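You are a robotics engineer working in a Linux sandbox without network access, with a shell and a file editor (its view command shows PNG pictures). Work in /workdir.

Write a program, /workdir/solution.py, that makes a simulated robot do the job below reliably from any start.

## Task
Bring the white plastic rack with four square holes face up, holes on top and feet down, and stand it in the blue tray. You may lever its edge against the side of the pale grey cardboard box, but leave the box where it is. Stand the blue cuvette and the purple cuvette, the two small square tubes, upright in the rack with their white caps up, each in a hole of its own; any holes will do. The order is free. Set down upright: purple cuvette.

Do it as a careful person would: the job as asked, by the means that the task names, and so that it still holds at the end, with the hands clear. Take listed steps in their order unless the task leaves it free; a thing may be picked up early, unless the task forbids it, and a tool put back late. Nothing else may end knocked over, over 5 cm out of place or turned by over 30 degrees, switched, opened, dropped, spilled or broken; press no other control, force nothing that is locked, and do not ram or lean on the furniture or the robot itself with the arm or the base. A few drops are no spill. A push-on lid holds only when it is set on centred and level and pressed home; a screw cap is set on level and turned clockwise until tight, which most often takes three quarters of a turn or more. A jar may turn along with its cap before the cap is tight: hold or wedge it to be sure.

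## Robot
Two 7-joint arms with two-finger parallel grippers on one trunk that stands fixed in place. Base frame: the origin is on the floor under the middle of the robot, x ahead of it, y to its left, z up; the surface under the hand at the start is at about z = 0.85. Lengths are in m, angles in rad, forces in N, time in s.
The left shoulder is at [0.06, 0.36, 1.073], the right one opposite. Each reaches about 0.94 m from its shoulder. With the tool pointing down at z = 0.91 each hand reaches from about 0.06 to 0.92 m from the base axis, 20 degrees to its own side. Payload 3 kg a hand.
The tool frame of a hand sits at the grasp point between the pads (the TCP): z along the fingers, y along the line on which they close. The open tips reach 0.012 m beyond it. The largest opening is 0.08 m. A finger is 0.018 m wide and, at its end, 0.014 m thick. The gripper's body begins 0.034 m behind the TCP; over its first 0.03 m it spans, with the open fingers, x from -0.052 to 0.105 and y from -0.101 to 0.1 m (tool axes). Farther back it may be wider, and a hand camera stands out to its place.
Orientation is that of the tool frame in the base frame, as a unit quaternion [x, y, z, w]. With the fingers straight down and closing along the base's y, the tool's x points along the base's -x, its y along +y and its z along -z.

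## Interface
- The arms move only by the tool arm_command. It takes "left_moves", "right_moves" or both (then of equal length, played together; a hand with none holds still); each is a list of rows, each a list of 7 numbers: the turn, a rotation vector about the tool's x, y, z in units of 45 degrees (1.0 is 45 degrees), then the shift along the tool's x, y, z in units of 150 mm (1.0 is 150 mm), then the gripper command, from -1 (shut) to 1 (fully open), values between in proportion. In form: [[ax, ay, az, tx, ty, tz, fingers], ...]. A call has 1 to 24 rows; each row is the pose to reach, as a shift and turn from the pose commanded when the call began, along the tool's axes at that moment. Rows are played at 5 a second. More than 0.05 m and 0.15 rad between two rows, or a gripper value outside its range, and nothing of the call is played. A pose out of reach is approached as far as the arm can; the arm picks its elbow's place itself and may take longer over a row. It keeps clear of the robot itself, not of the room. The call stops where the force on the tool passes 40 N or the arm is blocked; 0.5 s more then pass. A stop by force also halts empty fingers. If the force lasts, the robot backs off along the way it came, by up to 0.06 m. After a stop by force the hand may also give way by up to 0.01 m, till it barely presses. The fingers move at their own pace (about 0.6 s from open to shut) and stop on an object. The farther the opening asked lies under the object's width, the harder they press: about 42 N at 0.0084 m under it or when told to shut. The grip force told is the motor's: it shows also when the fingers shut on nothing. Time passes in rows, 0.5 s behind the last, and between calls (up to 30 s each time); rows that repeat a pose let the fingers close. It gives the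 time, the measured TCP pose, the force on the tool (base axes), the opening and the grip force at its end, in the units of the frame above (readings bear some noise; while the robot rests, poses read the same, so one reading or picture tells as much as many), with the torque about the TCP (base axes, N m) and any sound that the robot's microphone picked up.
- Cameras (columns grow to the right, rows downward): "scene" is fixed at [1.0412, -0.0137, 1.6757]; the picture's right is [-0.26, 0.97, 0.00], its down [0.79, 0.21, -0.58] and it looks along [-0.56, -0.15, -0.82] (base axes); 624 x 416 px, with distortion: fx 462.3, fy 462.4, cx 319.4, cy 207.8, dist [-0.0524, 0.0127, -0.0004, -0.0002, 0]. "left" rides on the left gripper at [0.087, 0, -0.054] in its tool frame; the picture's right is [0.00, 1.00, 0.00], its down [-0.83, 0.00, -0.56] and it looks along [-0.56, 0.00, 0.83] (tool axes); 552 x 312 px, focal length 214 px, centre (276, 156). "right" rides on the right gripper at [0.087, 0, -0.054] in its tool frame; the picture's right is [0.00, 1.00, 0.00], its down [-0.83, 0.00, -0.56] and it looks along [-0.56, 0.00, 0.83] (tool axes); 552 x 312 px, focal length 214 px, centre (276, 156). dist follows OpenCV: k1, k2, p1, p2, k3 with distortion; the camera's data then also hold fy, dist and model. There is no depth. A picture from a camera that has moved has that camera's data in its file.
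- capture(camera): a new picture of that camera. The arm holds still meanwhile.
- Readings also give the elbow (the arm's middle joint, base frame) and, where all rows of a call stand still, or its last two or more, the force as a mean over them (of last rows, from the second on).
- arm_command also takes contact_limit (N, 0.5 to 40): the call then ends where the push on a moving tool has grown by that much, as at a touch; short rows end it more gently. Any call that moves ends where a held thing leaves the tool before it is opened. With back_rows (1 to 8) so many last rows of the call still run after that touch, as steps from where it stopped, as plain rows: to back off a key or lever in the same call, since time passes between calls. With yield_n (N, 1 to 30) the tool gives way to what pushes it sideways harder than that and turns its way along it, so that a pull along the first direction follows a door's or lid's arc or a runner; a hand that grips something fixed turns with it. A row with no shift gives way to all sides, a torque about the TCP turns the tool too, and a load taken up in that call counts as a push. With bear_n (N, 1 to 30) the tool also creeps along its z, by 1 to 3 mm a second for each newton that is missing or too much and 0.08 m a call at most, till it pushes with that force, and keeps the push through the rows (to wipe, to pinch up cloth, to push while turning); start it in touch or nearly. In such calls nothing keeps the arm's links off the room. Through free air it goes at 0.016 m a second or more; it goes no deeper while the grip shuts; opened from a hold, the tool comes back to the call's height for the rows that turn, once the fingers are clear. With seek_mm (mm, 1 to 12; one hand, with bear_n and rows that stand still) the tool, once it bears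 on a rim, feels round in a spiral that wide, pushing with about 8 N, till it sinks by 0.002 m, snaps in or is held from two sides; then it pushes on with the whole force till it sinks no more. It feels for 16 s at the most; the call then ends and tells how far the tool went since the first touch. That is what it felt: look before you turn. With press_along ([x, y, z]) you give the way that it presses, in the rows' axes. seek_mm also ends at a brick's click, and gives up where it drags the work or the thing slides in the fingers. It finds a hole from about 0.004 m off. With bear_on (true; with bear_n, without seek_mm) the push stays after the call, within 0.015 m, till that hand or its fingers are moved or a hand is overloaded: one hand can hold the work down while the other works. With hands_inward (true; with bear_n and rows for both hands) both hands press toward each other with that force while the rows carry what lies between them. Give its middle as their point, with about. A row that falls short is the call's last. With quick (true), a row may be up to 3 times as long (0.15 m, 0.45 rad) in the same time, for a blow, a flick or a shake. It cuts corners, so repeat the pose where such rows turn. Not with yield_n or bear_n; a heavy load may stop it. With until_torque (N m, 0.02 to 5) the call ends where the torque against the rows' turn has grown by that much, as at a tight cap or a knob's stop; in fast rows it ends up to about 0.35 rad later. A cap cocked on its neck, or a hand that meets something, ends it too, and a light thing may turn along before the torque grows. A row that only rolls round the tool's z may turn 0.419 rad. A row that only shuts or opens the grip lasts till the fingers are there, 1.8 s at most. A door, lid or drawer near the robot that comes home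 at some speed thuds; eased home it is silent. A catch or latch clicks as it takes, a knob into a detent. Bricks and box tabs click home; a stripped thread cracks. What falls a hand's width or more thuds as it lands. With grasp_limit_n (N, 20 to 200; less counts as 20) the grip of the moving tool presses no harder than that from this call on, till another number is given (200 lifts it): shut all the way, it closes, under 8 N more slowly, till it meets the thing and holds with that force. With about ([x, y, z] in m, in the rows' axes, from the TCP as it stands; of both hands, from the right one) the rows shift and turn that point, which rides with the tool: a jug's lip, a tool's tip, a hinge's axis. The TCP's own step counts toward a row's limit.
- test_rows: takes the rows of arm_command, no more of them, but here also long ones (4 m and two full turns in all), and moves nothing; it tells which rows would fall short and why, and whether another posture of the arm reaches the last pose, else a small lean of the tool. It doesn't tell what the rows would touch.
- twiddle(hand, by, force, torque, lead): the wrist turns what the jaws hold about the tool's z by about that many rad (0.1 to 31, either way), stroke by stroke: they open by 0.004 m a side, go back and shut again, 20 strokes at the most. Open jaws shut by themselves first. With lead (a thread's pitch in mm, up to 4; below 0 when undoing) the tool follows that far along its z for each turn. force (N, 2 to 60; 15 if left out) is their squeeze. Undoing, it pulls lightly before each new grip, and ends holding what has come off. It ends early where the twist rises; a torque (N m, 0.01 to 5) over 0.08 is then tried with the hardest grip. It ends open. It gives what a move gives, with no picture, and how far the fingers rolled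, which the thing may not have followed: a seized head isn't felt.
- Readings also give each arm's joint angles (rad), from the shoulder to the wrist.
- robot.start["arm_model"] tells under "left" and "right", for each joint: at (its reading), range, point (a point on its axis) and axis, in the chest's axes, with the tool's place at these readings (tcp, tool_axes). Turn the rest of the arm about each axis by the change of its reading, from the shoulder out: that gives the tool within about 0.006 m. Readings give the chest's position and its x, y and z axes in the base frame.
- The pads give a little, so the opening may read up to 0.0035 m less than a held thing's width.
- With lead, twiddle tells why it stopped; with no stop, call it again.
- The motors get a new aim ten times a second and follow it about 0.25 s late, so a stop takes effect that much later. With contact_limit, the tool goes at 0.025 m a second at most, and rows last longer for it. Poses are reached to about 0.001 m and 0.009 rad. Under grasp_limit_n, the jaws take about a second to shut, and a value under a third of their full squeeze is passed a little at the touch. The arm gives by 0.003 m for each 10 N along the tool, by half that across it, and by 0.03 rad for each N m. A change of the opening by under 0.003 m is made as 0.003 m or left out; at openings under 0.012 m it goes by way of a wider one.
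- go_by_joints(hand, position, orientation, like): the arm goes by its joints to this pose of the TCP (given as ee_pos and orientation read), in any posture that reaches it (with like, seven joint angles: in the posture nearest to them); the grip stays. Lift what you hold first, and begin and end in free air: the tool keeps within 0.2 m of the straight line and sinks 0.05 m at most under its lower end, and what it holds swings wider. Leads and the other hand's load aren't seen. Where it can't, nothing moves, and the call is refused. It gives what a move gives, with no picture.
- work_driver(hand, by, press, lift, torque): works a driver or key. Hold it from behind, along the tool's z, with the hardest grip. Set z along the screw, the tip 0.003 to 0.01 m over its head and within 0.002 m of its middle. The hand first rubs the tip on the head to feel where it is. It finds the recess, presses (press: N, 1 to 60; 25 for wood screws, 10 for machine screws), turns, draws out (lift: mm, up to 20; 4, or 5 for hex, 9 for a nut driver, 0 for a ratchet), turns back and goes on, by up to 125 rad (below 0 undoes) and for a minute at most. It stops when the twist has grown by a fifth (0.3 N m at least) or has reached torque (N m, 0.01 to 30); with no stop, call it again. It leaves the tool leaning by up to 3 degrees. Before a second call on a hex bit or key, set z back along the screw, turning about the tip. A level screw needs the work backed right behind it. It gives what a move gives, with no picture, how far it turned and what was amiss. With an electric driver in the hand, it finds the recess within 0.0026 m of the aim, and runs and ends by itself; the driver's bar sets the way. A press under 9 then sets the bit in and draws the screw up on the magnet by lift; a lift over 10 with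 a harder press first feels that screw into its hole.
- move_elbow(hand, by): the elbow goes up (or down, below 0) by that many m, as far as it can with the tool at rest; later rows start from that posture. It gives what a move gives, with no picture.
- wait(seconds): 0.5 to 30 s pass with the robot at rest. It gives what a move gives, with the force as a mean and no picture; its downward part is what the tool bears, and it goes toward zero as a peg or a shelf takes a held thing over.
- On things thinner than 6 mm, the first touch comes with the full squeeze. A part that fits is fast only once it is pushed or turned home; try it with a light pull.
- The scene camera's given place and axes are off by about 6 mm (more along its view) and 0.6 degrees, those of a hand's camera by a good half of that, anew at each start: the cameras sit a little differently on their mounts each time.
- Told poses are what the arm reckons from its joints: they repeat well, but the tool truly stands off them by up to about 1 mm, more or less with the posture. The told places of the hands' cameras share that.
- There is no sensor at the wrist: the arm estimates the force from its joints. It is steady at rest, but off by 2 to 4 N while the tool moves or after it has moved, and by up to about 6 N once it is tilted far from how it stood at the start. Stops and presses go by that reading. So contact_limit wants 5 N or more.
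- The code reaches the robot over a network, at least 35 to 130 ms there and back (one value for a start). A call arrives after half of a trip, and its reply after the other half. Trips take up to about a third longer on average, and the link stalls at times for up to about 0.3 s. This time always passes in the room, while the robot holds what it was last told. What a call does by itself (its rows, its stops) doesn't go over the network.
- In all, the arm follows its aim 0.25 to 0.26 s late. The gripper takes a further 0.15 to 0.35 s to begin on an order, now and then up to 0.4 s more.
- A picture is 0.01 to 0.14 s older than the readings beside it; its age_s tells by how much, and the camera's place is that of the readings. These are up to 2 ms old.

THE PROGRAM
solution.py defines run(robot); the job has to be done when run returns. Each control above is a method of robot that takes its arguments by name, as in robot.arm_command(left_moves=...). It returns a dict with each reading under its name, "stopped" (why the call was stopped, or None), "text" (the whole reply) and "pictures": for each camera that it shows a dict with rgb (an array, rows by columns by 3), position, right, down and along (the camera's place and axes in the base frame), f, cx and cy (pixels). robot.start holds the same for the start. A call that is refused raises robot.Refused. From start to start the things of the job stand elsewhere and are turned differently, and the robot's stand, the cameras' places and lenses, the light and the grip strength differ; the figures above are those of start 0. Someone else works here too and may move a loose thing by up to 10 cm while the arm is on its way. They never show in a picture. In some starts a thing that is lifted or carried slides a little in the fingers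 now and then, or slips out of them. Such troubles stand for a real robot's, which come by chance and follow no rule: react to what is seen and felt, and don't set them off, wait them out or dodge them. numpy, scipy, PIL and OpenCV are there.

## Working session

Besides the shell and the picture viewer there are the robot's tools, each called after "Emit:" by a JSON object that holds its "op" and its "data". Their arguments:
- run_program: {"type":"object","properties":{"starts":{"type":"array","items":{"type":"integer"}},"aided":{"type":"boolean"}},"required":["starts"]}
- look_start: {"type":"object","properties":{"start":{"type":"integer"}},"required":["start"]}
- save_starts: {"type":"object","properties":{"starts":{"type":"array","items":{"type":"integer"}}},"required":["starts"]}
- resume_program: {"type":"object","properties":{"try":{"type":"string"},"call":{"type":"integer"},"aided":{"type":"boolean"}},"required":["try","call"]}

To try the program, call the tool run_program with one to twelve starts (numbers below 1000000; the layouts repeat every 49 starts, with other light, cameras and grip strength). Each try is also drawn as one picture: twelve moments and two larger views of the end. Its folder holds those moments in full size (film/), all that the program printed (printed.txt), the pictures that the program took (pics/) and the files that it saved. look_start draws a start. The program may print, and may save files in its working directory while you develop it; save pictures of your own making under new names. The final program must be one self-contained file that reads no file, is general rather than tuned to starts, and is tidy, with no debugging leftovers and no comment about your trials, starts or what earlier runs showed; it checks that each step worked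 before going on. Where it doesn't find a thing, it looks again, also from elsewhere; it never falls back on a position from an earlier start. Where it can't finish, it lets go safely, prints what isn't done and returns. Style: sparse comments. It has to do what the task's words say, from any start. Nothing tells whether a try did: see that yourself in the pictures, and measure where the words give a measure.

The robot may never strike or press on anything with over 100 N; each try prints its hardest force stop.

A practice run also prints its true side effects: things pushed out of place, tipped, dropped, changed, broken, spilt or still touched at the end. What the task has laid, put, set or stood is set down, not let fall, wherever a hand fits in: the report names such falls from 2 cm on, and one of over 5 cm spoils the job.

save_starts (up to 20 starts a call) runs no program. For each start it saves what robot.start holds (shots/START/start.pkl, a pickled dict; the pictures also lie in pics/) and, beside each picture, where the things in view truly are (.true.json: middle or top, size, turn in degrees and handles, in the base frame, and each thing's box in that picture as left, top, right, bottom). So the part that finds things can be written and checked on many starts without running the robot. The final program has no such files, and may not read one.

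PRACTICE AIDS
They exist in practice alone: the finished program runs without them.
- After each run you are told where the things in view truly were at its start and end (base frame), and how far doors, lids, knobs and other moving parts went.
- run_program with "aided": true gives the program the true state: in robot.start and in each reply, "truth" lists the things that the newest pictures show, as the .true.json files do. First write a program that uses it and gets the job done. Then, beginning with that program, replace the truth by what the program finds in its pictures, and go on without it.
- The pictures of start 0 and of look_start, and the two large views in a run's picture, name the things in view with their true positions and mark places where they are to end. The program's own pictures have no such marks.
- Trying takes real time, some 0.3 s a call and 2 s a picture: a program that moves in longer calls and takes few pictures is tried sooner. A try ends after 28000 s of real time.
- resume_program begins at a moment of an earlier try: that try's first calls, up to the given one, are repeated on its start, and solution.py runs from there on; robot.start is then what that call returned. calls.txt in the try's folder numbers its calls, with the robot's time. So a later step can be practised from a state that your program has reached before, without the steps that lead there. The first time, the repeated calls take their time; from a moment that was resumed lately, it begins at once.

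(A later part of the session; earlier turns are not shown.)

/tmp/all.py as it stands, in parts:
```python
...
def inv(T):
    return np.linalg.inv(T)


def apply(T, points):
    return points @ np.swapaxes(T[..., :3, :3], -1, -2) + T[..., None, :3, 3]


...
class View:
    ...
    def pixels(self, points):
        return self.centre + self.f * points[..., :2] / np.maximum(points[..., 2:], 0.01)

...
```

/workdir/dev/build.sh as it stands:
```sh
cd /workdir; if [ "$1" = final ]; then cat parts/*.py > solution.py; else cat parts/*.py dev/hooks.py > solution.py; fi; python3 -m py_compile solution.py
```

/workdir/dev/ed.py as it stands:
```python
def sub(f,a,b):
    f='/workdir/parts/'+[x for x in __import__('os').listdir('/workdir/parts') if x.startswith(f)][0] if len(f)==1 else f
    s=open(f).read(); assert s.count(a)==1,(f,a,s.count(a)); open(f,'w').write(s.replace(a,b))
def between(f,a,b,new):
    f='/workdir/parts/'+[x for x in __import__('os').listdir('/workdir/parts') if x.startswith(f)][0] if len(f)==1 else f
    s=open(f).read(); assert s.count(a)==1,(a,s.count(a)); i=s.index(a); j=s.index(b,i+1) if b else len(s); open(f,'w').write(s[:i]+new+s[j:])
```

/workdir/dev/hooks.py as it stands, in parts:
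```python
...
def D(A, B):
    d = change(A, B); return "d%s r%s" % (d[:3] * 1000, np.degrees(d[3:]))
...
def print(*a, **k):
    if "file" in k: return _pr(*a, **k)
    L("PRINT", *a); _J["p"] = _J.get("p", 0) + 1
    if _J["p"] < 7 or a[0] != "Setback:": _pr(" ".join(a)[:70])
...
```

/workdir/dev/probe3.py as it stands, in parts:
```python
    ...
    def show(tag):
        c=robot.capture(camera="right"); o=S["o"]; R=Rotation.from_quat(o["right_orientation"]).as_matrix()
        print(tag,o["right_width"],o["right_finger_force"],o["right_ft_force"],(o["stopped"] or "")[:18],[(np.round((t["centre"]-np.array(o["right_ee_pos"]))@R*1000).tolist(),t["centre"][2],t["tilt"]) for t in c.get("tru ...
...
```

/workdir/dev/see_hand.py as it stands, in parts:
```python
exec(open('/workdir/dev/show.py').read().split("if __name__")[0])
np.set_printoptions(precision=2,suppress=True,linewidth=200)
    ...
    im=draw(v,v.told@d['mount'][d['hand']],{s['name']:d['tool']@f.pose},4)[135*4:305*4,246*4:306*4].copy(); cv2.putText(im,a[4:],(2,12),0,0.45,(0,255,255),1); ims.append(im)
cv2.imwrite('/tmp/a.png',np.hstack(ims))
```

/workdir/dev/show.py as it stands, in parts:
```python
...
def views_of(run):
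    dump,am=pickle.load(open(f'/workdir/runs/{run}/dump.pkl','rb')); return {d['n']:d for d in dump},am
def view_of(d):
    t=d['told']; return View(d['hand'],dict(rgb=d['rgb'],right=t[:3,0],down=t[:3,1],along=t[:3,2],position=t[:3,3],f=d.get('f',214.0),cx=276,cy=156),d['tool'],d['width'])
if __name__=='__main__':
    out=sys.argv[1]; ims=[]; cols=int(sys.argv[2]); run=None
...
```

Emit:
{"op": "run_program", "data": {"starts": [122,123,124,125,126,127,128,129,130,131,132,133]}}

```text
start 122: the program ran to its end; ended at 251 s after 176 calls; force stops 0; side effects: none; picture: runs/028_start122/film.png
truly, at the start (base frame, m): cuvette rack middle [0.748, -0.2, 0.923], turned 180.0 degrees; coupon tray top [0.548, 0.024, 0.854], turned -2.0 degrees; blue cuvette middle [0.56, -0.124, 0.856], turned -180.0 degrees; purple cuvette middle [0.58, -0.244, 0.856], turned -180.0 degrees; prism spectrometer telescope middle [0.781, 0.29, 1.041], turned to 0.0 degrees (shut 0.0, open 70.0); blue specimen tray middle [0.548, 0.024, 0.858], turned -2.0 degrees
truly, at the end (base frame, m): cuvette rack middle [0.548, 0.024, 0.864], turned -1.0 degrees; coupon tray top [0.548, 0.024, 0.854], turned -2.0 degrees; blue cuvette middle [0.531, 0.025, 0.883], turned 89.0 degrees; purple cuvette middle [0.6, 0.023, 0.883], turned 179.0 degrees; cream dust cover middle [0.172, -0.684, 0.919], its own corners [[0.414, -0.49, 0.845], [-0.073, -0.497, 0.839], [-0.038, -0.911, 0.868], [0.38, -0.896, 0.85]], 54% lying open
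truly, parts that move: prism spectrometer telescope turns from 0 (shut) to 70 (open) degrees: 0 at the start, 0 to 0 on the way, 0 at the end
Done: the rack stands in the tray with both cuvettes in it.

start 123: the program ran to its end; ended at 285 s after 199 calls; force stops 0; side effects: none; picture: runs/028_start123/film.png
truly, at the start (base frame, m): cuvette rack middle [0.748, -0.2, 0.923], turned 180.0 degrees; coupon tray top [0.707, 0.015, 0.854], turned 0.0 degrees; blue cuvette middle [0.56, -0.124, 0.856], turned 180.0 degrees; purple cuvette middle [0.58, -0.244, 0.856], turned 180.0 degrees; prism spectrometer telescope middle [0.781, 0.29, 1.041], turned to 0.0 degrees (shut 0.0, open 70.0); box of spare lamps middle [0.85, -0.2, 0.91], turned -90.0 degrees; blue specimen tray middle [0.707, 0.015, 0.858], turned 0.0 degrees
truly, at the end (base frame, m): cuvette rack middle [0.693, 0.0, 0.864], turned 0.0 degrees; coupon tray top [0.707, 0.015, 0.854], turned 0.0 degrees; blue cuvette middle [0.642, 0.0, 0.883], turned 91.0 degrees; purple cuvette middle [0.711, 0.0, 0.883], turned -180.0 degrees; cream dust cover middle [0.172, -0.684, 0.919], its own corners [[0.414, -0.49, 0.845], [-0.073, -0.497, 0.839], [-0.038, -0.911, 0.868], [0.379, -0.897, 0.85]], 54% lying open
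truly, parts that move: prism spectrometer telescope turns from 0 (shut) to 70 (open) degrees: 0 at the start, 0 to 0 on the way, 0 at the end; corner counter second cupboard door turns from 0 (shut) to 105 (open) degrees: 0 at the start, 0 to 0 on the way, 0 at the end
Setback: the purple is not seen where it was
Done: the rack stands in the tray with both cuvettes in it.

start 124: the program ran to its end; ended at 304 s after 194 calls; force stops 0; side effects: none; picture: runs/028_start124/film.png
truly, at the start (base frame, m): cuvette rack middle [0.64, -0.071, 0.864], turned -80.0 degrees; coupon tray top [0.633, -0.107, 0.854], turned 84.0 degrees; blue cuvette middle [0.51, -0.124, 0.856], turned 180.0 degrees; purple cuvette middle [0.53, -0.244, 0.856], turned 180.0 degrees; prism spectrometer telescope middle [0.731, 0.29, 1.041], turned to 0.0 degrees (shut 0.0, open 70.0); blue specimen tray middle [0.633, -0.107, 0.858], turned 84.0 degrees
truly, at the end (base frame, m): cuvette rack middle [0.619, -0.092, 0.864], turned -96.0 degrees; coupon tray top [0.633, -0.107, 0.854], turned 84.0 degrees; blue cuvette middle [0.625, -0.042, 0.883], turned 85.0 degrees; purple cuvette middle [0.613, -0.143, 0.883], turned -95.0 degrees
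truly, parts that move: prism spectrometer telescope turns from 0 (shut) to 70 (open) degrees: 0 at the start, 0 to 0 on the way, 0 at the end
Done: the rack stands in the tray with both cuvettes in it.

start 125: the program ran to its end; ended at 237 s after 165 calls; force stops 0; side effects: none; picture: runs/028_start125/film.png
truly, at the start (base frame, m): cuvette rack middle [0.644, -0.193, 0.922], turned 180.0 degrees; coupon tray top [0.559, 0.015, 0.854], turned 11.0 degrees; blue cuvette middle [0.46, -0.124, 0.856], turned -180.0 degrees; purple cuvette middle [0.48, -0.244, 0.856], turned -180.0 degrees; blue specimen tray middle [0.559, 0.015, 0.858], turned 11.0 degrees; prism spectrometer telescope middle [0.681, 0.29, 1.041], turned to 0.0 degrees (shut 0.0, open 70.0); box of spare lamps middle [0.751, -0.2, 0.91], turned -90.0 degrees; spectrometer cover middle [0.805, 0.297, 0.997], its own corners [[1.005, 0.551, 0.906], [0.616, 0.385, 0.854], [0.517, 0.115, 0.85], [1.1, 0.215, 0.85]], 42% lying open
truly, at the end (base frame, m): cuvette rack middle [0.563, 0.001, 0.864], turned -169.0 degrees; coupon tray top [0.559, 0.015, 0.854], turned 11.0 degrees; blue cuvette middle [0.513, -0.008, 0.883], turned 101.0 degrees; purple cuvette middle [0.614, 0.011, 0.883], turned 11.0 degrees
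truly, parts that move: prism spectrometer telescope turns from 0 (shut) to 70 (open) degrees: 0 at the start, 0 to 0 on the way, 0 at the end
Done: the rack stands in the tray with both cuvettes in it.

start 126: the program ran to its end; ended at 284 s after 187 calls; force stops 0; side effects: none; picture: runs/028_start126/film.png
truly, at the start (base frame, m): cuvette rack middle [0.698, -0.2, 0.923], turned 180.0 degrees; coupon tray top [0.599, 0.006, 0.854], turned 175.0 degrees; blue cuvette middle [0.51, -0.124, 0.856], turned 180.0 degrees; purple cuvette middle [0.53, -0.244, 0.856], turned 180.0 degrees; prism spectrometer telescope middle [0.731, 0.29, 1.041], turned to 0.0 degrees (shut 0.0, open 70.0); blue specimen tray middle [0.599, 0.006, 0.858], turned 175.0 degrees
truly, at the end (base frame, m): cuvette rack middle [0.6, 0.006, 0.864], turned 175.0 degrees; coupon tray top [0.599, 0.006, 0.854], turned 175.0 degrees; blue cuvette middle [0.65, 0.002, 0.883], turned 175.0 degrees; purple cuvette middle [0.549, 0.011, 0.883], turned 85.0 degrees
truly, parts that move: prism spectrometer telescope turns from 0 (shut) to 70 (open) degrees: 0 at the start, 0 to 0 on the way, 0 at the end; corner counter second cupboard door turns from 0 (shut) to 105 (open) degrees: 0 at the start, 0 to 0 on the way, 0 at the end
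Setback: the blue is not seen where it was
Done: the rack stands in the tray with both cuvettes in it.

start 127: the program ran to its end; ended at 283 s after 198 calls; force stops 0; side effects: none; picture: runs/028_start127/film.png
truly, at the start (base frame, m): cuvette rack middle [0.648, -0.2, 0.923], turned 180.0 degrees; coupon tray top [0.425, 0.047, 0.854], turned -90.0 degrees; blue cuvette middle [0.46, -0.124, 0.856], turned -180.0 degrees; purple cuvette middle [0.48, -0.244, 0.856], turned -180.0 degrees; prism spectrometer telescope middle [0.681, 0.29, 1.041], turned to 0.0 degrees (shut 0.0, open 70.0); spectrometer cover middle [0.805, 0.297, 0.997], its own corners [[1.004, 0.551, 0.906], [0.616, 0.385, 0.854], [0.517, 0.115, 0.85], [1.1, 0.215, 0.85]], 42% lying open; blue specimen tray middle [0.425, 0.047, 0.858], turned -90.0 degrees; box of spare lamps middle [0.75, -0.2, 0.91], turned -90.0 degrees
truly, at the end (base frame, m): cuvette rack middle [0.425, 0.047, 0.864], turned 90.0 degrees; coupon tray top [0.425, 0.047, 0.854], turned -90.0 degrees; blue cuvette middle [0.425, -0.003, 0.883], turned 90.0 degrees; purple cuvette middle [0.425, 0.065, 0.883], turned -180.0 degrees; prism spectrometer telescope middle [0.681, 0.29, 1.041], turned to 0.0 degrees (shut 0.0, open 70.0)
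truly, parts that move: prism spectrometer telescope turns from 0 (shut) to 70 (open) degrees: 0 at the start, 0 to 0 on the way, 0 at the end
Setback: the fingers did not close squarely on the purple
Done: the rack stands in the tray with both cuvettes in it.

start 128: the program ran to its end; ended at 246 s after 167 calls; force stops 0; side effects: none; picture: runs/028_start128/film.png
truly, at the start (base frame, m): cuvette rack middle [0.694, -0.193, 0.922], turned 180.0 degrees; coupon tray top [0.605, 0.013, 0.854], turned -164.0 degrees; blue cuvette middle [0.51, -0.124, 0.856], turned -180.0 degrees; purple cuvette middle [0.53, -0.244, 0.856], turned -180.0 degrees; prism spectrometer telescope middle [0.731, 0.29, 1.041], turned to 0.0 degrees (shut 0.0, open 70.0); spectrometer cover middle [0.855, 0.297, 0.997], its own corners [[1.055, 0.551, 0.906], [0.666, 0.385, 0.854], [0.567, 0.115, 0.85], [1.15, 0.215, 0.85]], 42% lying open; blue specimen tray middle [0.605, 0.013, 0.858], turned -164.0 degrees; prism spectrometer middle [0.968, 0.305, 0.99], turned -180.0 degrees
truly, at the end (base frame, m): cuvette rack middle [0.604, 0.012, 0.864], turned 17.0 degrees; coupon tray top [0.605, 0.013, 0.854], turned -164.0 degrees; blue cuvette middle [0.621, 0.018, 0.883], turned -163.0 degrees; purple cuvette middle [0.554, -0.002, 0.883], turned 106.0 degrees
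truly, parts that move: prism spectrometer telescope turns from 0 (shut) to 70 (open) degrees: 0 at the start, 0 to 0 on the way, 0 at the end
Done: the rack stands in the tray with both cuvettes in it.

start 129: the program ran to its end; ended at 286 s after 184 calls; force stops 0; side effects: none; picture: runs/028_start129/film.png
truly, at the start (base frame, m): cuvette rack middle [0.697, -0.25, 0.923], turned 180.0 degrees; coupon tray top [0.799, -0.041, 0.854], turned -171.0 degrees; blue cuvette middle [0.51, -0.174, 0.856], turned 180.0 degrees; purple cuvette middle [0.53, -0.294, 0.856], turned 180.0 degrees; box of spare lamps middle [0.8, -0.25, 0.91], turned -90.0 degrees
truly, at the end (base frame, m): cuvette rack middle [0.785, -0.028, 0.864], turned 9.0 degrees; coupon tray top [0.799, -0.041, 0.854], turned -171.0 degrees; blue cuvette middle [0.735, -0.036, 0.883], turned -80.0 degrees; purple cuvette middle [0.803, -0.025, 0.883], turned 100.0 degrees
truly, parts that move: prism spectrometer telescope turns from 0 (shut) to 70 (open) degrees: 0 at the start, 0 to 0 on the way, 0 at the end; corner counter second cupboard door turns from 0 (shut) to 105 (open) degrees: 0 at the start, 0 to 0 on the way, 0 at the end
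Done: the rack stands in the tray with both cuvettes in it.

start 130: the program ran to its end; ended at 323 s after 210 calls; force stops 0; side effects: none; picture: runs/028_start130/film.png
truly, at the start (base frame, m): cuvette rack middle [0.698, -0.2, 0.923], turned 180.0 degrees; coupon tray top [0.8, 0.013, 0.854], turned 176.0 degrees; blue cuvette middle [0.51, -0.124, 0.856], turned -180.0 degrees; purple cuvette middle [0.53, -0.244, 0.856], turned -180.0 degrees; prism spectrometer telescope middle [0.731, 0.29, 1.041], turned to 0.0 degrees (shut 0.0, open 70.0)
truly, at the end (base frame, m): cuvette rack middle [0.786, 0.014, 0.864], turned -4.0 degrees; coupon tray top [0.8, 0.013, 0.854], turned 176.0 degrees; blue cuvette middle [0.736, 0.019, 0.883], turned 86.0 degrees; purple cuvette middle [0.77, 0.015, 0.883], turned -94.0 degrees
truly, parts that move: prism spectrometer telescope turns from 0 (shut) to 70 (open) degrees: 0 at the start, 0 to 0 on the way, 0 at the end; corner counter second cupboard door turns from 0 (shut) to 105 (open) degrees: 0 at the start, 0 to 0 on the way, 0 at the end
Done: the rack stands in the tray with both cuvettes in it.

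start 131: the program ran to its end; ended at 261 s after 175 calls; force stops 0; side effects: none; picture: runs/028_start131/film.png
truly, at the start (base frame, m): cuvette rack middle [0.698, -0.2, 0.923], turned 180.0 degrees; coupon tray top [0.602, 0.013, 0.854], turned -178.0 degrees; blue cuvette middle [0.51, -0.124, 0.856], turned -180.0 degrees; purple cuvette middle [0.53, -0.244, 0.856], turned -180.0 degrees; prism spectrometer telescope middle [0.731, 0.29, 1.041], turned to 0.0 degrees (shut 0.0, open 70.0); blue specimen tray middle [0.602, 0.013, 0.858], turned -178.0 degrees
truly, at the end (base frame, m): cuvette rack middle [0.587, 0.012, 0.864], turned 2.0 degrees; coupon tray top [0.602, 0.013, 0.854], turned -178.0 degrees; blue cuvette middle [0.638, 0.014, 0.883], turned -177.0 degrees; purple cuvette middle [0.535, 0.011, 0.883], turned 93.0 degrees
truly, parts that move: prism spectrometer telescope turns from 0 (shut) to 70 (open) degrees: 0 at the start, 0 to 0 on the way, 0 at the end; corner counter second cupboard door turns from 0 (shut) to 105 (open) degrees: 0 at the start, 0 to 0 on the way, 0 at the end
Done: the rack stands in the tray with both cuvettes in it.

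start 132: the program ran to its end; ended at 251 s after 179 calls; force stops 0; side effects: none; picture: runs/028_start132/film.png
truly, at the start (base frame, m): cuvette rack middle [0.644, -0.193, 0.922], turned 180.0 degrees; coupon tray top [0.442, 0.07, 0.854], turned -91.0 degrees; blue cuvette middle [0.46, -0.124, 0.856], turned -180.0 degrees; purple cuvette middle [0.48, -0.244, 0.856], turned -180.0 degrees; prism spectrometer telescope middle [0.681, 0.29, 1.041], turned to 0.0 degrees (shut 0.0, open 70.0); blue specimen tray middle [0.442, 0.07, 0.858], turned -91.0 degrees; spectrometer cover middle [0.805, 0.297, 0.997], its own corners [[1.005, 0.551, 0.906], [0.616, 0.385, 0.854], [0.517, 0.115, 0.85], [1.1, 0.215, 0.85]], 42% lying open; box of spare lamps middle [0.751, -0.2, 0.91], turned -90.0 degrees
truly, at the end (base frame, m): cuvette rack middle [0.441, 0.069, 0.864], turned 89.0 degrees; coupon tray top [0.442, 0.07, 0.854], turned -91.0 degrees; blue cuvette middle [0.441, 0.087, 0.883], turned 89.0 degrees; purple cuvette middle [0.441, 0.019, 0.883], turned -1.0 degrees; prism spectrometer telescope middle [0.681, 0.29, 1.041], turned to 0.0 degrees (shut 0.0, open 70.0)
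truly, parts that move: prism spectrometer telescope turns from 0 (shut) to 70 (open) degrees: 0 at the start, 0 to 0 on the way, 0 at the end
Done: the rack stands in the tray with both cuvettes in it.

start 133: the program ran to its end; ended at 311 s after 204 calls; force stops 0; side effects: none; picture: runs/028_start133/film.png
truly, at the start (base frame, m): cuvette rack middle [0.698, -0.2, 0.923], turned 180.0 degrees; coupon tray top [0.614, -0.049, 0.854], turned 97.0 degrees; blue cuvette middle [0.51, -0.124, 0.856], turned -180.0 degrees; purple cuvette middle [0.53, -0.244, 0.856], turned -180.0 degrees; prism spectrometer telescope middle [0.731, 0.29, 1.041], turned to 0.0 degrees (shut 0.0, open 70.0); blue specimen tray middle [0.614, -0.049, 0.858], turned 97.0 degrees; box of spare lamps middle [0.8, -0.2, 0.91], turned -90.0 degrees
truly, at the end (base frame, m): cuvette rack middle [0.614, -0.049, 0.864], turned -83.0 degrees; coupon tray top [0.614, -0.049, 0.854], turned 97.0 degrees; blue cuvette middle [0.615, -0.066, 0.883], turned 97.0 degrees; purple cuvette middle [0.607, 0.002, 0.883], turned 97.0 degrees
truly, parts that move: prism spectrometer telescope turns from 0 (shut) to 70 (open) degrees: 0 at the start, 0 to 0 on the way, 0 at the end
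Setback: the purple has left the fingers
Setback: the purple is not seen where it was
Done: the rack stands in the tray with both cuvettes in it.
```

```bash
cd /workdir; grep -l leant runs/028*/log.txt; ls runs/028_start124 runs/028_start124/film; python3 -c "
import cv2; print(cv2.imread('runs/028_start124/film.png').shape)"; cat runs/028_start124/printed.txt
```

```text
runs/028_start124:
calls.txt
dump.pkl
film
film.png
log.txt
moves.pkl
pics
printed.txt
solution.py

runs/028_start124/film:
00_0s.png
01_25s.png
02_42s.png
03_69s.png
04_86s.png
05_105s.png
06_125s.png
07_150s.png
08_180s.png
09_227s.png
10_272s.png
11_304s.png
(1000, 1280, 3)
Done: the rack stands in the tray with both cuvettes in it.
```

View /workdir/runs/028_start124/film.png

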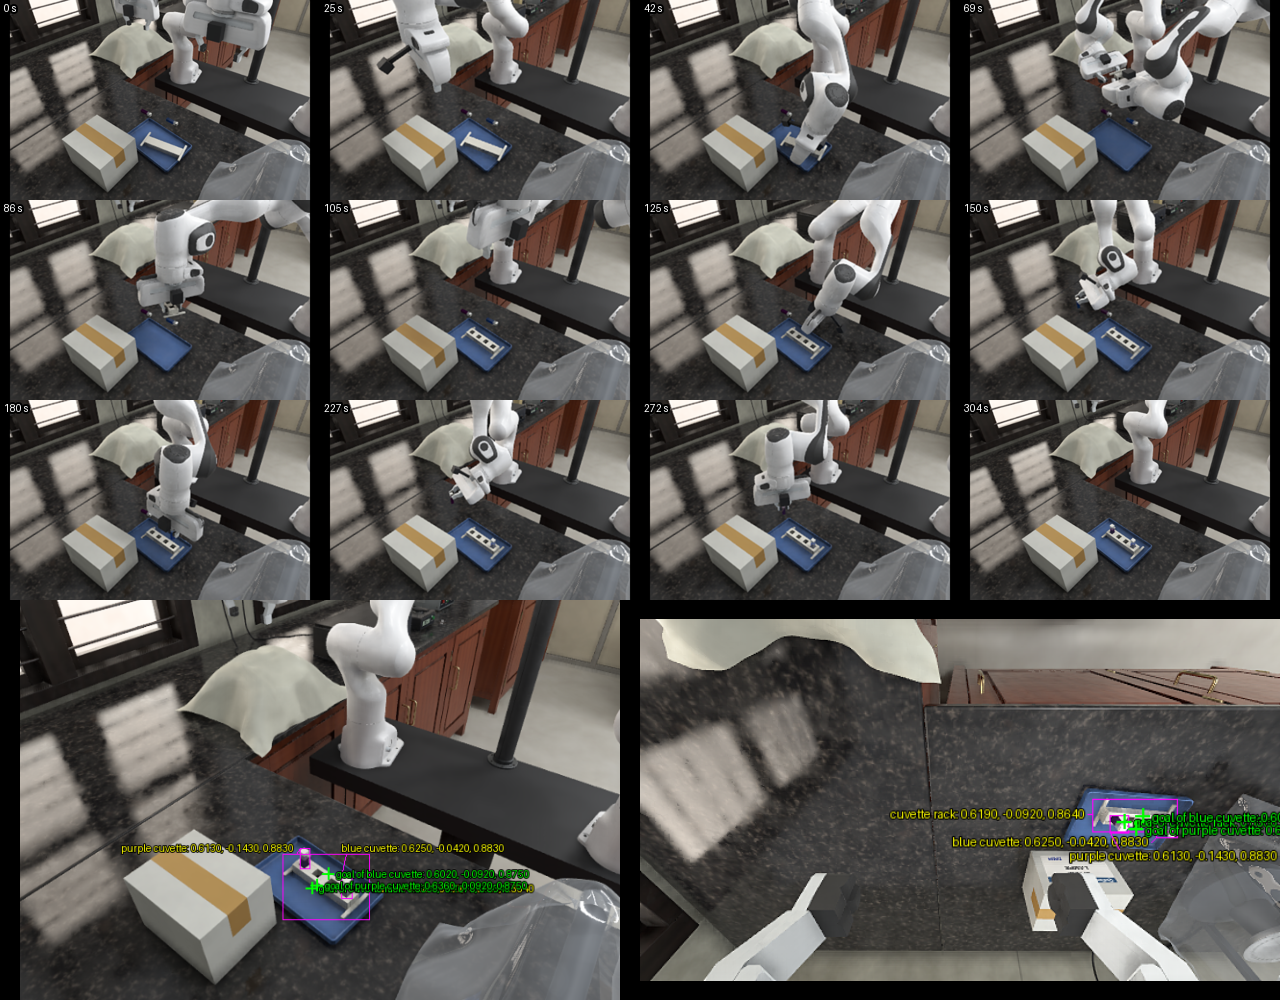

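```bash
cd /workdir; cat > dev/ends.py <<'E'
exec(open('/workdir/dev/show.py').read().split("if __name__")[0])
ims=[]
for run in sorted(sum([glob.glob('runs/%s_*/dump.pkl'%a) for a in sys.argv[1:]],[])):
    run=run.split('/')[1]; D,_=views_of(run); d=D[max(D)]; v=view_of(d)
    c=v.pixels(apply(inv(v.told@d['mount'][d['hand']]),d['pose']['rack'][None,:3,3]+(0,0,0.01)))[0]
    im=cv2.getRectSubPix(d['rgb'][...,::-1].copy(),(200,150),tuple(map(float,c))); cv2.putText(im,run[9:],(2,12),0,0.45,(0,255,255),1); ims.append(im)
while len(ims)%9: ims.append(0*ims[0])
cv2.imwrite('/tmp/a.png',np.vstack([np.hstack(ims[i:i+9]) for i in range(0,len(ims),9)]))
E
python3 dev/ends.py 025 026 028
```

```text
(no output)
```

View /tmp/a.png

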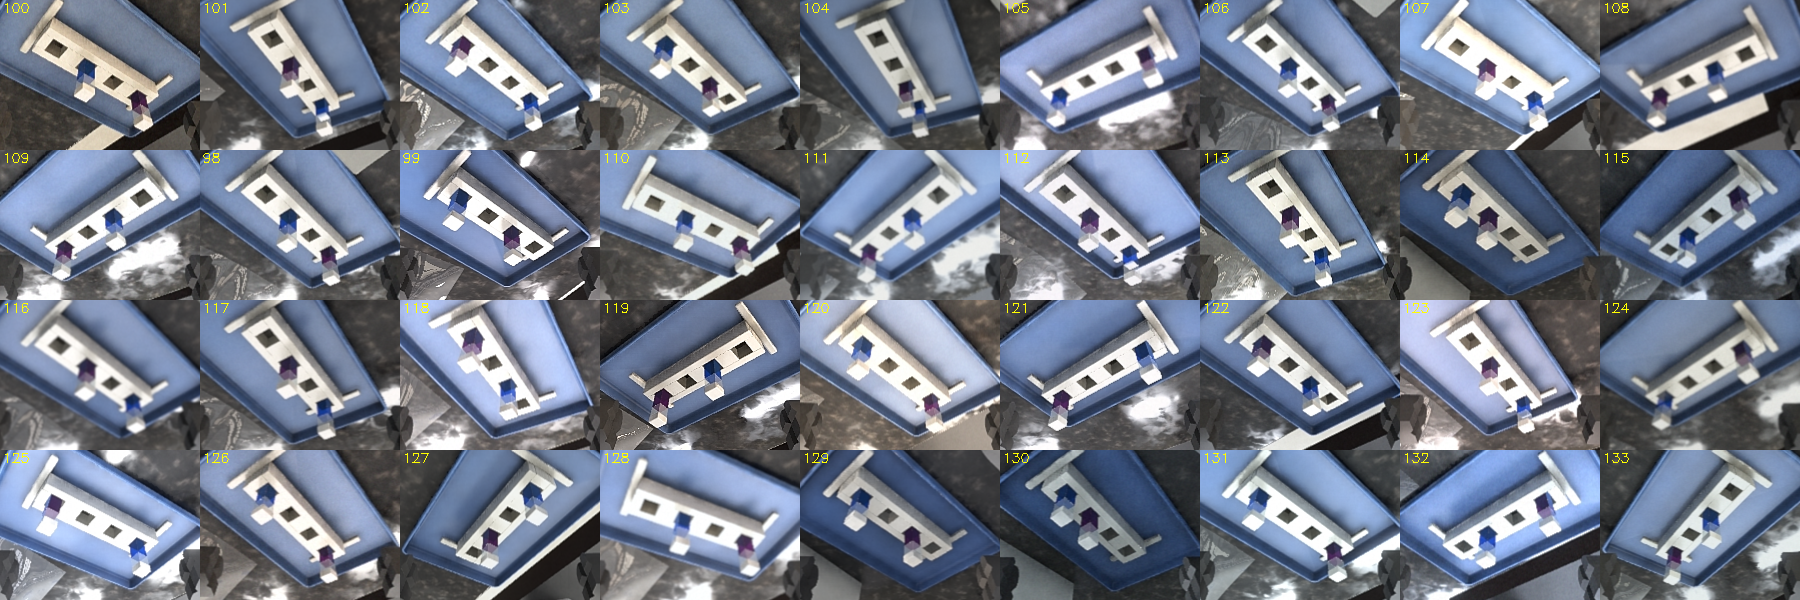

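```bash
cd /workdir; sh dev/build.sh final; wc -l solution.py; awk 'length>120' solution.py | wc -l; grep -n "open(\|pickle\|truth\|print(\|import " solution.py; grep -n "#" solution.py; grep -n -i "trial\|\bstarts\?\b.*\"\"\"\|\"\"\".*\bstarts\?\b\|debug" solution.py
```

```text
1678 solution.py
0
2:import copy
3:import itertools
4:from collections import namedtuple
6:import cv2
7:import numpy as np
8:from scipy.spatial.transform import Rotation
1636:                print("Setback:", setback.reason)
1659:                print("Setback:", setback.reason)
1673:        print("Fault:", repr(error))
1675:        print("Done: the rack stands in the tray with both cuvettes in it.")
1678:        print("Not done:", ", ".join(job.undone()) or "the last check")
27:# ---------------------------------------------------------------- geometry
129:# ---------------------------------------------------------------- the things
250:# ---------------------------------------------------------------- seeing
343:            # Only the short edges across a held cuvette tell how far it has slid.
606:            # From above, an empty hole has the outline of a cap; only the colour tells them apart.
699:# ---------------------------------------------------------------- the arms
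811:# ---------------------------------------------------------------- moving
1052:# ---------------------------------------------------------------- the job
1107:    # ------------------------------------------------------------ the state of things
1140:    # ------------------------------------------------------------ looking
1246:    # ------------------------------------------------------------ where things can go
1316:    # ------------------------------------------------------------ planning a transfer
1450:    # ------------------------------------------------------------ acting
646:        """Climbs to the best supported pose nearby by random trials."""
960:        """A clear way from start to goal from which the poses in then are in reach: path and last posture, or None."""
```

```bash
cd /workdir; python3 - <<'E'
exec(open('dev/ed.py').read())
sub('d','by random trials.','in random steps.')
E
sh dev/build.sh final; md5sum solution.py; cp solution.py dev/final_v1.py
```

```text
38a800dca5cfc59b557c7fb731e6c8a8  solution.py
```

Emit:
{"op": "run_program", "data": {"starts": [134,135,136,137,138,139,140,141,142,143,144,145]}}

```text
start 134: the program ran to its end; ended at 280 s after 185 calls; force stops 0; side effects: none; picture: runs/029_start134/film.png
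truly, at the start (base frame, m): cuvette rack middle [0.644, -0.193, 0.922], turned 180.0 degrees; coupon tray top [0.546, 0.013, 0.854], turned -168.0 degrees; blue cuvette middle [0.46, -0.124, 0.856], turned -180.0 degrees; purple cuvette middle [0.48, -0.244, 0.856], turned -180.0 degrees; prism spectrometer telescope middle [0.681, 0.29, 1.041], turned to 0.0 degrees (shut 0.0, open 70.0); blue specimen tray middle [0.546, 0.013, 0.858], turned -168.0 degrees; box of spare lamps middle [0.751, -0.2, 0.91], turned -90.0 degrees; spectrometer cover middle [0.805, 0.297, 0.997], its own corners [[1.005, 0.551, 0.906], [0.616, 0.385, 0.854], [0.517, 0.115, 0.85], [1.1, 0.215, 0.85]], 42% lying open
truly, at the end (base frame, m): cuvette rack middle [0.547, -0.002, 0.864], turned -168.0 degrees; coupon tray top [0.546, 0.013, 0.854], turned -168.0 degrees; blue cuvette middle [0.497, -0.013, 0.883], turned -168.0 degrees; purple cuvette middle [0.562, 0.001, 0.883], turned 102.0 degrees
truly, parts that move: prism spectrometer telescope turns from 0 (shut) to 70 (open) degrees: 0 at the start, 0 to 0 on the way, 0 at the end
Done: the rack stands in the tray with both cuvettes in it.

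start 135: the program ran to its end; ended at 255 s after 170 calls; force stops 0; side effects: none; picture: runs/029_start135/film.png
truly, at the start (base frame, m): cuvette rack middle [0.694, -0.241, 0.86], turned 179.0 degrees; coupon tray top [0.687, -0.081, 0.854], turned 86.0 degrees; blue cuvette middle [0.56, -0.124, 0.856], turned 180.0 degrees; purple cuvette middle [0.58, -0.244, 0.856], turned 180.0 degrees; prism spectrometer telescope middle [0.781, 0.29, 1.041], turned to 0.0 degrees (shut 0.0, open 70.0); box of spare lamps middle [0.852, -0.2, 0.91], turned -90.0 degrees; blue specimen tray middle [0.687, -0.081, 0.858], turned 86.0 degrees; spectrometer cover middle [0.906, 0.297, 0.997], its own corners [[1.105, 0.551, 0.906], [0.716, 0.385, 0.854], [0.617, 0.114, 0.85], [1.2, 0.215, 0.85]], 42% lying open
truly, at the end (base frame, m): cuvette rack middle [0.672, -0.08, 0.864], turned 86.0 degrees; coupon tray top [0.687, -0.081, 0.854], turned 86.0 degrees; blue cuvette middle [0.675, -0.028, 0.883], turned 86.0 degrees; purple cuvette middle [0.668, -0.13, 0.883], turned -94.0 degrees; cream dust cover middle [0.172, -0.684, 0.919], its own corners [[0.414, -0.49, 0.845], [-0.073, -0.497, 0.839], [-0.038, -0.911, 0.868], [0.379, -0.897, 0.85]], 54% lying open
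truly, parts that move: prism spectrometer telescope turns from 0 (shut) to 70 (open) degrees: 0 at the start, 0 to 0 on the way, 0 at the end
Done: the rack stands in the tray with both cuvettes in it.

start 136: the program ran to its end; ended at 348 s after 224 calls; force stops 0; side effects: none; picture: runs/029_start136/film.png
truly, at the start (base frame, m): cuvette rack middle [0.724, -0.312, 0.86], turned 127.0 degrees; coupon tray top [0.668, -0.06, 0.854], turned 80.0 degrees; blue cuvette middle [0.56, -0.124, 0.856], turned -180.0 degrees; purple cuvette middle [0.58, -0.244, 0.856], turned -180.0 degrees; prism spectrometer telescope middle [0.781, 0.29, 1.041], turned to 0.0 degrees (shut 0.0, open 70.0); blue specimen tray middle [0.668, -0.06, 0.858], turned 80.0 degrees; spectrometer cover middle [0.905, 0.297, 0.997], its own corners [[1.104, 0.551, 0.906], [0.716, 0.385, 0.854], [0.617, 0.115, 0.85], [1.2, 0.215, 0.85]], 42% lying open
truly, at the end (base frame, m): cuvette rack middle [0.654, -0.057, 0.864], turned -100.0 degrees; coupon tray top [0.668, -0.06, 0.854], turned 80.0 degrees; blue cuvette middle [0.664, -0.008, 0.883], turned 80.0 degrees; purple cuvette middle [0.651, -0.073, 0.883], turned -10.0 degrees; cream dust cover middle [0.172, -0.684, 0.919], its own corners [[0.414, -0.49, 0.845], [-0.073, -0.497, 0.839], [-0.038, -0.911, 0.868], [0.38, -0.896, 0.85]], 54% lying open
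truly, parts that move: prism spectrometer telescope turns from 0 (shut) to 70 (open) degrees: 0 at the start, 0 to 0 on the way, 0 at the end
Setback: the fingers did not close squarely on the blue
Done: the rack stands in the tray with both cuvettes in it.

start 137: the program ran to its end; ended at 248 s after 162 calls; force stops 0; side effects: none; picture: runs/029_start137/film.png
truly, at the start (base frame, m): cuvette rack middle [0.644, -0.243, 0.922], turned 180.0 degrees; coupon tray top [0.442, -0.036, 0.854], turned 9.0 degrees; blue cuvette middle [0.46, -0.174, 0.856], turned -180.0 degrees; purple cuvette middle [0.48, -0.294, 0.856], turned -180.0 degrees; blue specimen tray middle [0.442, -0.036, 0.858], turned 9.0 degrees; prism spectrometer telescope middle [0.681, 0.24, 1.041], turned to 0.0 degrees (shut 0.0, open 70.0); box of spare lamps middle [0.751, -0.25, 0.91], turned -90.0 degrees; spectrometer cover middle [0.805, 0.247, 0.997], its own corners [[1.005, 0.501, 0.906], [0.616, 0.335, 0.854], [0.517, 0.065, 0.85], [1.1, 0.165, 0.85]], 42% lying open
truly, at the end (base frame, m): cuvette rack middle [0.442, -0.036, 0.864], turned -171.0 degrees; coupon tray top [0.442, -0.036, 0.854], turned 9.0 degrees; blue cuvette middle [0.46, -0.033, 0.883], turned 99.0 degrees; purple cuvette middle [0.392, -0.044, 0.883], turned 9.0 degrees
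truly, parts that move: prism spectrometer telescope turns from 0 (shut) to 70 (open) degrees: 0 at the start, 0 to 0 on the way, 0 at the end
Setback: the purple has left the fingers
Done: the rack stands in the tray with both cuvettes in it.

start 138: the program ran to its end; ended at 254 s after 171 calls; force stops 0; side effects: none; picture: runs/029_start138/film.png
truly, at the start (base frame, m): cuvette rack middle [0.698, -0.25, 0.923], turned 180.0 degrees; coupon tray top [0.65, -0.032, 0.854], turned -174.0 degrees; blue cuvette middle [0.51, -0.174, 0.856], turned -180.0 degrees; purple cuvette middle [0.53, -0.294, 0.856], turned -180.0 degrees; prism spectrometer telescope middle [0.731, 0.24, 1.041], turned to 0.0 degrees (shut 0.0, open 70.0); blue specimen tray middle [0.65, -0.032, 0.858], turned -174.0 degrees
truly, at the end (base frame, m): cuvette rack middle [0.653, -0.046, 0.864], turned -173.0 degrees; coupon tray top [0.65, -0.032, 0.854], turned -174.0 degrees; blue cuvette middle [0.602, -0.052, 0.883], turned -174.0 degrees; purple cuvette middle [0.671, -0.045, 0.883], turned 97.0 degrees
truly, parts that move: prism spectrometer telescope turns from 0 (shut) to 70 (open) degrees: 0 at the start, 0 to 0 on the way, 0 at the end; corner counter second cupboard door turns from 0 (shut) to 105 (open) degrees: 0 at the start, 0 to 0 on the way, 0 at the end
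Done: the rack stands in the tray with both cuvettes in it.

start 139: the program ran to its end; ended at 423 s after 287 calls; force stops 0; side effects: none; picture: runs/029_start139/film.png
truly, at the start (base frame, m): cuvette rack middle [0.674, -0.302, 0.86], turned 140.0 degrees; coupon tray top [0.624, -0.055, 0.854], turned 77.0 degrees; blue cuvette middle [0.51, -0.124, 0.856], turned 180.0 degrees; purple cuvette middle [0.53, -0.244, 0.856], turned 180.0 degrees; blue specimen tray middle [0.624, -0.055, 0.858], turned 77.0 degrees; prism spectrometer telescope middle [0.731, 0.29, 1.041], turned to 0.0 degrees (shut 0.0, open 70.0)
truly, at the end (base frame, m): cuvette rack middle [0.61, -0.05, 0.864], turned -103.0 degrees; coupon tray top [0.624, -0.055, 0.854], turned 77.0 degrees; blue cuvette middle [0.606, -0.066, 0.883], turned -103.0 degrees; purple cuvette middle [0.622, 0.0, 0.883], turned 77.0 degrees
truly, parts that move: prism spectrometer telescope turns from 0 (shut) to 70 (open) degrees: 0 at the start, 0 to 0 on the way, 0 at the end
Setback: the blue does not come to rest over its place
Done: the rack stands in the tray with both cuvettes in it.

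start 140: the program ran to its end; ended at 244 s after 165 calls; force stops 0; side effects: none; picture: runs/029_start140/film.png
truly, at the start (base frame, m): cuvette rack middle [0.698, -0.2, 0.923], turned 180.0 degrees; coupon tray top [0.499, 0.004, 0.854], turned -7.0 degrees; blue cuvette middle [0.51, -0.124, 0.856], turned -180.0 degrees; purple cuvette middle [0.53, -0.244, 0.856], turned -180.0 degrees; prism spectrometer telescope middle [0.731, 0.29, 1.041], turned to 0.0 degrees (shut 0.0, open 70.0); blue specimen tray middle [0.499, 0.004, 0.858], turned -7.0 degrees; spectrometer cover middle [0.855, 0.297, 0.997], its own corners [[1.054, 0.551, 0.906], [0.666, 0.385, 0.854], [0.567, 0.115, 0.85], [1.15, 0.215, 0.85]], 42% lying open; box of spare lamps middle [0.8, -0.2, 0.91], turned -90.0 degrees
truly, at the end (base frame, m): cuvette rack middle [0.499, 0.003, 0.864], turned 173.0 degrees; coupon tray top [0.499, 0.004, 0.854], turned -7.0 degrees; blue cuvette middle [0.55, -0.003, 0.883], turned 173.0 degrees; purple cuvette middle [0.482, 0.005, 0.883], turned 85.0 degrees
truly, parts that move: prism spectrometer telescope turns from 0 (shut) to 70 (open) degrees: 0 at the start, 0 to 0 on the way, 0 at the end
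Done: the rack stands in the tray with both cuvettes in it.

start 141: the program ran to its end; ended at 235 s after 172 calls; force stops 0; side effects: none; picture: runs/029_start141/film.png
truly, at the start (base frame, m): cuvette rack middle [0.694, -0.193, 0.922], turned 180.0 degrees; coupon tray top [0.489, 0.075, 0.854], turned 92.0 degrees; blue cuvette middle [0.51, -0.124, 0.856], turned -180.0 degrees; purple cuvette middle [0.53, -0.244, 0.856], turned -180.0 degrees; prism spectrometer telescope middle [0.731, 0.29, 1.041], turned to 0.0 degrees (shut 0.0, open 70.0); blue specimen tray middle [0.489, 0.075, 0.858], turned 92.0 degrees; box of spare lamps middle [0.801, -0.2, 0.91], turned -90.0 degrees
truly, at the end (base frame, m): cuvette rack middle [0.489, 0.075, 0.864], turned 92.0 degrees; coupon tray top [0.489, 0.075, 0.854], turned 92.0 degrees; blue cuvette middle [0.489, 0.024, 0.883], turned -179.0 degrees; purple cuvette middle [0.489, 0.092, 0.883], turned -178.0 degrees
truly, parts that move: prism spectrometer telescope turns from 0 (shut) to 70 (open) degrees: 0 at the start, 0 to 0 on the way, 0 at the end
Done: the rack stands in the tray with both cuvettes in it.

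start 142: the program ran to its end; ended at 263 s after 170 calls; force stops 0; side effects: none; picture: runs/029_start142/film.png
truly, at the start (base frame, m): cuvette rack middle [0.698, -0.2, 0.923], turned 180.0 degrees; coupon tray top [0.639, -0.03, 0.854], turned -92.0 degrees; blue cuvette middle [0.51, -0.124, 0.856], turned 180.0 degrees; purple cuvette middle [0.53, -0.244, 0.856], turned 180.0 degrees; prism spectrometer telescope middle [0.731, 0.29, 1.041], turned to 0.0 degrees (shut 0.0, open 70.0); blue specimen tray middle [0.639, -0.03, 0.858], turned -92.0 degrees; spectrometer cover middle [0.856, 0.297, 0.997], its own corners [[1.055, 0.551, 0.906], [0.666, 0.385, 0.854], [0.567, 0.114, 0.85], [1.15, 0.215, 0.85]], 42% lying open
truly, at the end (base frame, m): cuvette rack middle [0.639, -0.029, 0.864], turned -92.0 degrees; coupon tray top [0.639, -0.03, 0.854], turned -92.0 degrees; blue cuvette middle [0.639, -0.046, 0.883], turned 88.0 degrees; purple cuvette middle [0.642, 0.022, 0.883], turned 88.0 degrees
truly, parts that move: prism spectrometer telescope turns from 0 (shut) to 70 (open) degrees: 0 at the start, 0 to 0 on the way, 0 at the end
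Done: the rack stands in the tray with both cuvettes in it.

start 143: the program ran to its end; ended at 289 s after 190 calls; force stops 0; side effects: none; picture: runs/029_start143/film.png
truly, at the start (base frame, m): cuvette rack middle [0.698, -0.2, 0.923], turned 180.0 degrees; coupon tray top [0.782, 0.009, 0.854], turned -176.0 degrees; blue cuvette middle [0.51, -0.124, 0.856], turned -180.0 degrees; purple cuvette middle [0.53, -0.244, 0.856], turned -180.0 degrees; prism spectrometer telescope middle [0.731, 0.29, 1.041], turned to 0.0 degrees (shut 0.0, open 70.0); spectrometer cover middle [0.855, 0.297, 0.997], its own corners [[1.054, 0.551, 0.906], [0.666, 0.385, 0.854], [0.567, 0.115, 0.85], [1.15, 0.215, 0.85]], 42% lying open; box of spare lamps middle [0.8, -0.2, 0.91], turned -90.0 degrees; blue specimen tray middle [0.782, 0.009, 0.858], turned -176.0 degrees
truly, at the end (base frame, m): cuvette rack middle [0.767, 0.008, 0.864], turned 4.0 degrees; coupon tray top [0.782, 0.009, 0.854], turned -176.0 degrees; blue cuvette middle [0.716, 0.006, 0.883], turned -87.0 degrees; purple cuvette middle [0.749, 0.007, 0.883], turned 94.0 degrees
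truly, parts that move: prism spectrometer telescope turns from 0 (shut) to 70 (open) degrees: 0 at the start, 0 to 0 on the way, 0 at the end
Done: the rack stands in the tray with both cuvettes in it.

start 144: the program ran to its end; ended at 261 s after 169 calls; force stops 0; side effects: none; picture: runs/029_start144/film.png
truly, at the start (base frame, m): cuvette rack middle [0.694, -0.243, 0.922], turned 180.0 degrees; coupon tray top [0.623, -0.063, 0.854], turned 99.0 degrees; blue cuvette middle [0.51, -0.174, 0.856], turned 180.0 degrees; purple cuvette middle [0.53, -0.294, 0.856], turned 180.0 degrees; blue specimen tray middle [0.623, -0.063, 0.858], turned 99.0 degrees; prism spectrometer telescope middle [0.731, 0.24, 1.041], turned to 0.0 degrees (shut 0.0, open 70.0)
truly, at the end (base frame, m): cuvette rack middle [0.624, -0.063, 0.864], turned 100.0 degrees; coupon tray top [0.623, -0.063, 0.854], turned 99.0 degrees; blue cuvette middle [0.621, -0.045, 0.883], turned 10.0 degrees; purple cuvette middle [0.633, -0.112, 0.883], turned 100.0 degrees
truly, parts that move: prism spectrometer telescope turns from 0 (shut) to 70 (open) degrees: 0 at the start, 0 to 0 on the way, 0 at the end; corner counter second cupboard door turns from 0 (shut) to 105 (open) degrees: 0 at the start, 0 to 0 on the way, 0 at the end
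Done: the rack stands in the tray with both cuvettes in it.

start 145: the program ran to its end; ended at 275 s after 186 calls; force stops 0; side effects: none; picture: runs/029_start145/film.png
truly, at the start (base frame, m): cuvette rack middle [0.698, -0.25, 0.923], turned 180.0 degrees; coupon tray top [0.682, -0.028, 0.854], turned 177.0 degrees; blue cuvette middle [0.51, -0.174, 0.856], turned -180.0 degrees; purple cuvette middle [0.53, -0.294, 0.856], turned -180.0 degrees; prism spectrometer telescope middle [0.731, 0.24, 1.041], turned to 0.0 degrees (shut 0.0, open 70.0); spectrometer cover middle [0.855, 0.247, 0.997], its own corners [[1.054, 0.501, 0.906], [0.666, 0.335, 0.854], [0.567, 0.065, 0.85], [1.15, 0.165, 0.85]], 42% lying open; blue specimen tray middle [0.682, -0.028, 0.858], turned 177.0 degrees
truly, at the end (base frame, m): cuvette rack middle [0.682, -0.042, 0.864], turned -3.0 degrees; coupon tray top [0.682, -0.028, 0.854], turned 177.0 degrees; blue cuvette middle [0.667, -0.041, 0.883], turned 177.0 degrees; purple cuvette middle [0.633, -0.038, 0.883], turned 86.0 degrees
truly, parts that move: prism spectrometer telescope turns from 0 (shut) to 70 (open) degrees: 0 at the start, 0 to 0 on the way, 0 at the end
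Done: the rack stands in the tray with both cuvettes in it.
```

```bash
cd /workdir; md5sum solution.py; ls runs/029_start139/pics | grep png | tr '\n' ' '; echo; sed -n '60,175p' runs/029_start139/calls.txt | cut -c1-70 | grep -v test_rows | awk '{printf "%s | ", $0} NR%3==0{print ""}' | cut -c1-220 | head -45
```

```text
38a800dca5cfc59b557c7fb731e6c8a8  solution.py
000_left.png 000_right.png 000_scene.png 007_right.png 010_right.png 015_right.png 018_right.png 022_right.png 026_right.png 030_right.png 037_right.png 042_right.png 048_right.png 058_left.png 063_left.png 065_left.png 073_left.png 085_right.png 092_right.png 101_right.png 103_right.png 110_right.png 120_right.png 127_right.png 131_right.png 135_right.png 138_right.png 141_right.png 144_right.png 148_right.png 152_right.png 156_right.png 159_right.png 162_right.png 167_right.png 171_right.png 179_right.png 182_right.png 188_right.png 194_right.png 196_right.png 203_right.png 210_right.png 216_right.png 219_right.png 223_right.png 234_right.png 238_right.png 241_right.png 245_right.png 252_right.png 256_right.png 260_right.png 267_right.png 271_right.png 278_right.png 281_right.png 285_right.png 287_right.png 296_right.png 302_right.png 306_right.png 317_right.png 320_right.png 323_right.png 
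61 100.9 s arm_command | 62 104.1 s arm_command | 64 107.1 s arm_command | 
65 108.2 s move_elbow | 66 109.8 s arm_command | 67 111.0 s move_elbow | 
68 111.8 s arm_command | 69 111.9 s capture | 70 114.8 s arm_command | 
71 115.6 s arm_command | 72 116.4 s arm_command | 73 118.8 s arm_command | 
74 120.4 s arm_command | 75 120.5 s capture | 77 122.6 s arm_command | 
78 125.2 s arm_command | 79 128.8 s arm_command | 80 131.9 s arm_command | 
81 133.9 s arm_command | 82 134.0 s capture | 83 135.2 s arm_command | 
84 135.3 s capture | 85 140.6 s arm_command | 86 142.4 s arm_command | 
87 143.3 s arm_command | 88 145.1 s arm_command | 89 146.7 s arm_command | 
90 146.8 s capture | 92 150.4 s arm_command | 93 152.9 s arm_command | 
94 154.7 s go_by_joints | 96 159.4 s arm_command | 97 162.4 s arm_command | 
98 162.6 s capture | 99 165.6 s arm_command | 100 166.4 s arm_command | 
101 167.2 s arm_command | 102 169.5 s arm_command | 103 171.1 s arm_command | 
104 171.2 s capture | 106 175.8 s arm_command | 107 176.8 s arm_command | 
108 176.9 s capture | 110 179.2 s arm_command | 111 179.3 s capture | 
113 181.5 s arm_command | 114 181.6 s capture | 116 184.0 s arm_command | 
117 184.1 s capture | 119 186.4 s arm_command | 120 186.5 s capture | 
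122 188.7 s arm_command | 123 188.8 s capture | 125 193.2 s arm_command | 
126 196.4 s arm_command | 127 196.5 s capture | 129 199.6 s arm_command | 
130 199.7 s capture | 132 203.6 s arm_command | 133 203.7 s capture | 
135 206.0 s arm_command | 136 206.1 s capture | 138 210.7 s arm_command | 
139 212.5 s arm_command | 140 212.6 s capture | 141 213.9 s arm_command | 
142 214.7 s arm_command | 143 215.5 s arm_command | 144 215.6 s capture | 
145 221.1 s arm_command | 146 222.5 s arm_command | 147 223.9 s arm_command | 
148 224.8 s arm_command | 149 226.6 s arm_command | 150 228.2 s arm_command | 
151 228.3 s capture | 153 233.9 s arm_command | 154 234.1 s capture | 
155 234.9 s arm_command | 156 238.3 s arm_command | 157 240.7 s arm_command | 
158 242.4 s arm_command | 159 242.5 s capture | 161 245.8 s arm_command | 
162 249.0 s arm_command | 163 250.0 s arm_command | 164 250.1 s capture | 
165 251.4 s arm_command | 166 251.5 s capture | 167 256.6 s arm_command | 
168 258.1 s arm_command | 169 259.1 s arm_command | 170 260.9 s arm_command | 
171 262.5 s arm_command | 172 262.6 s capture | 174 266.9 s arm_command | 
175 268.7 s arm_command | 
```

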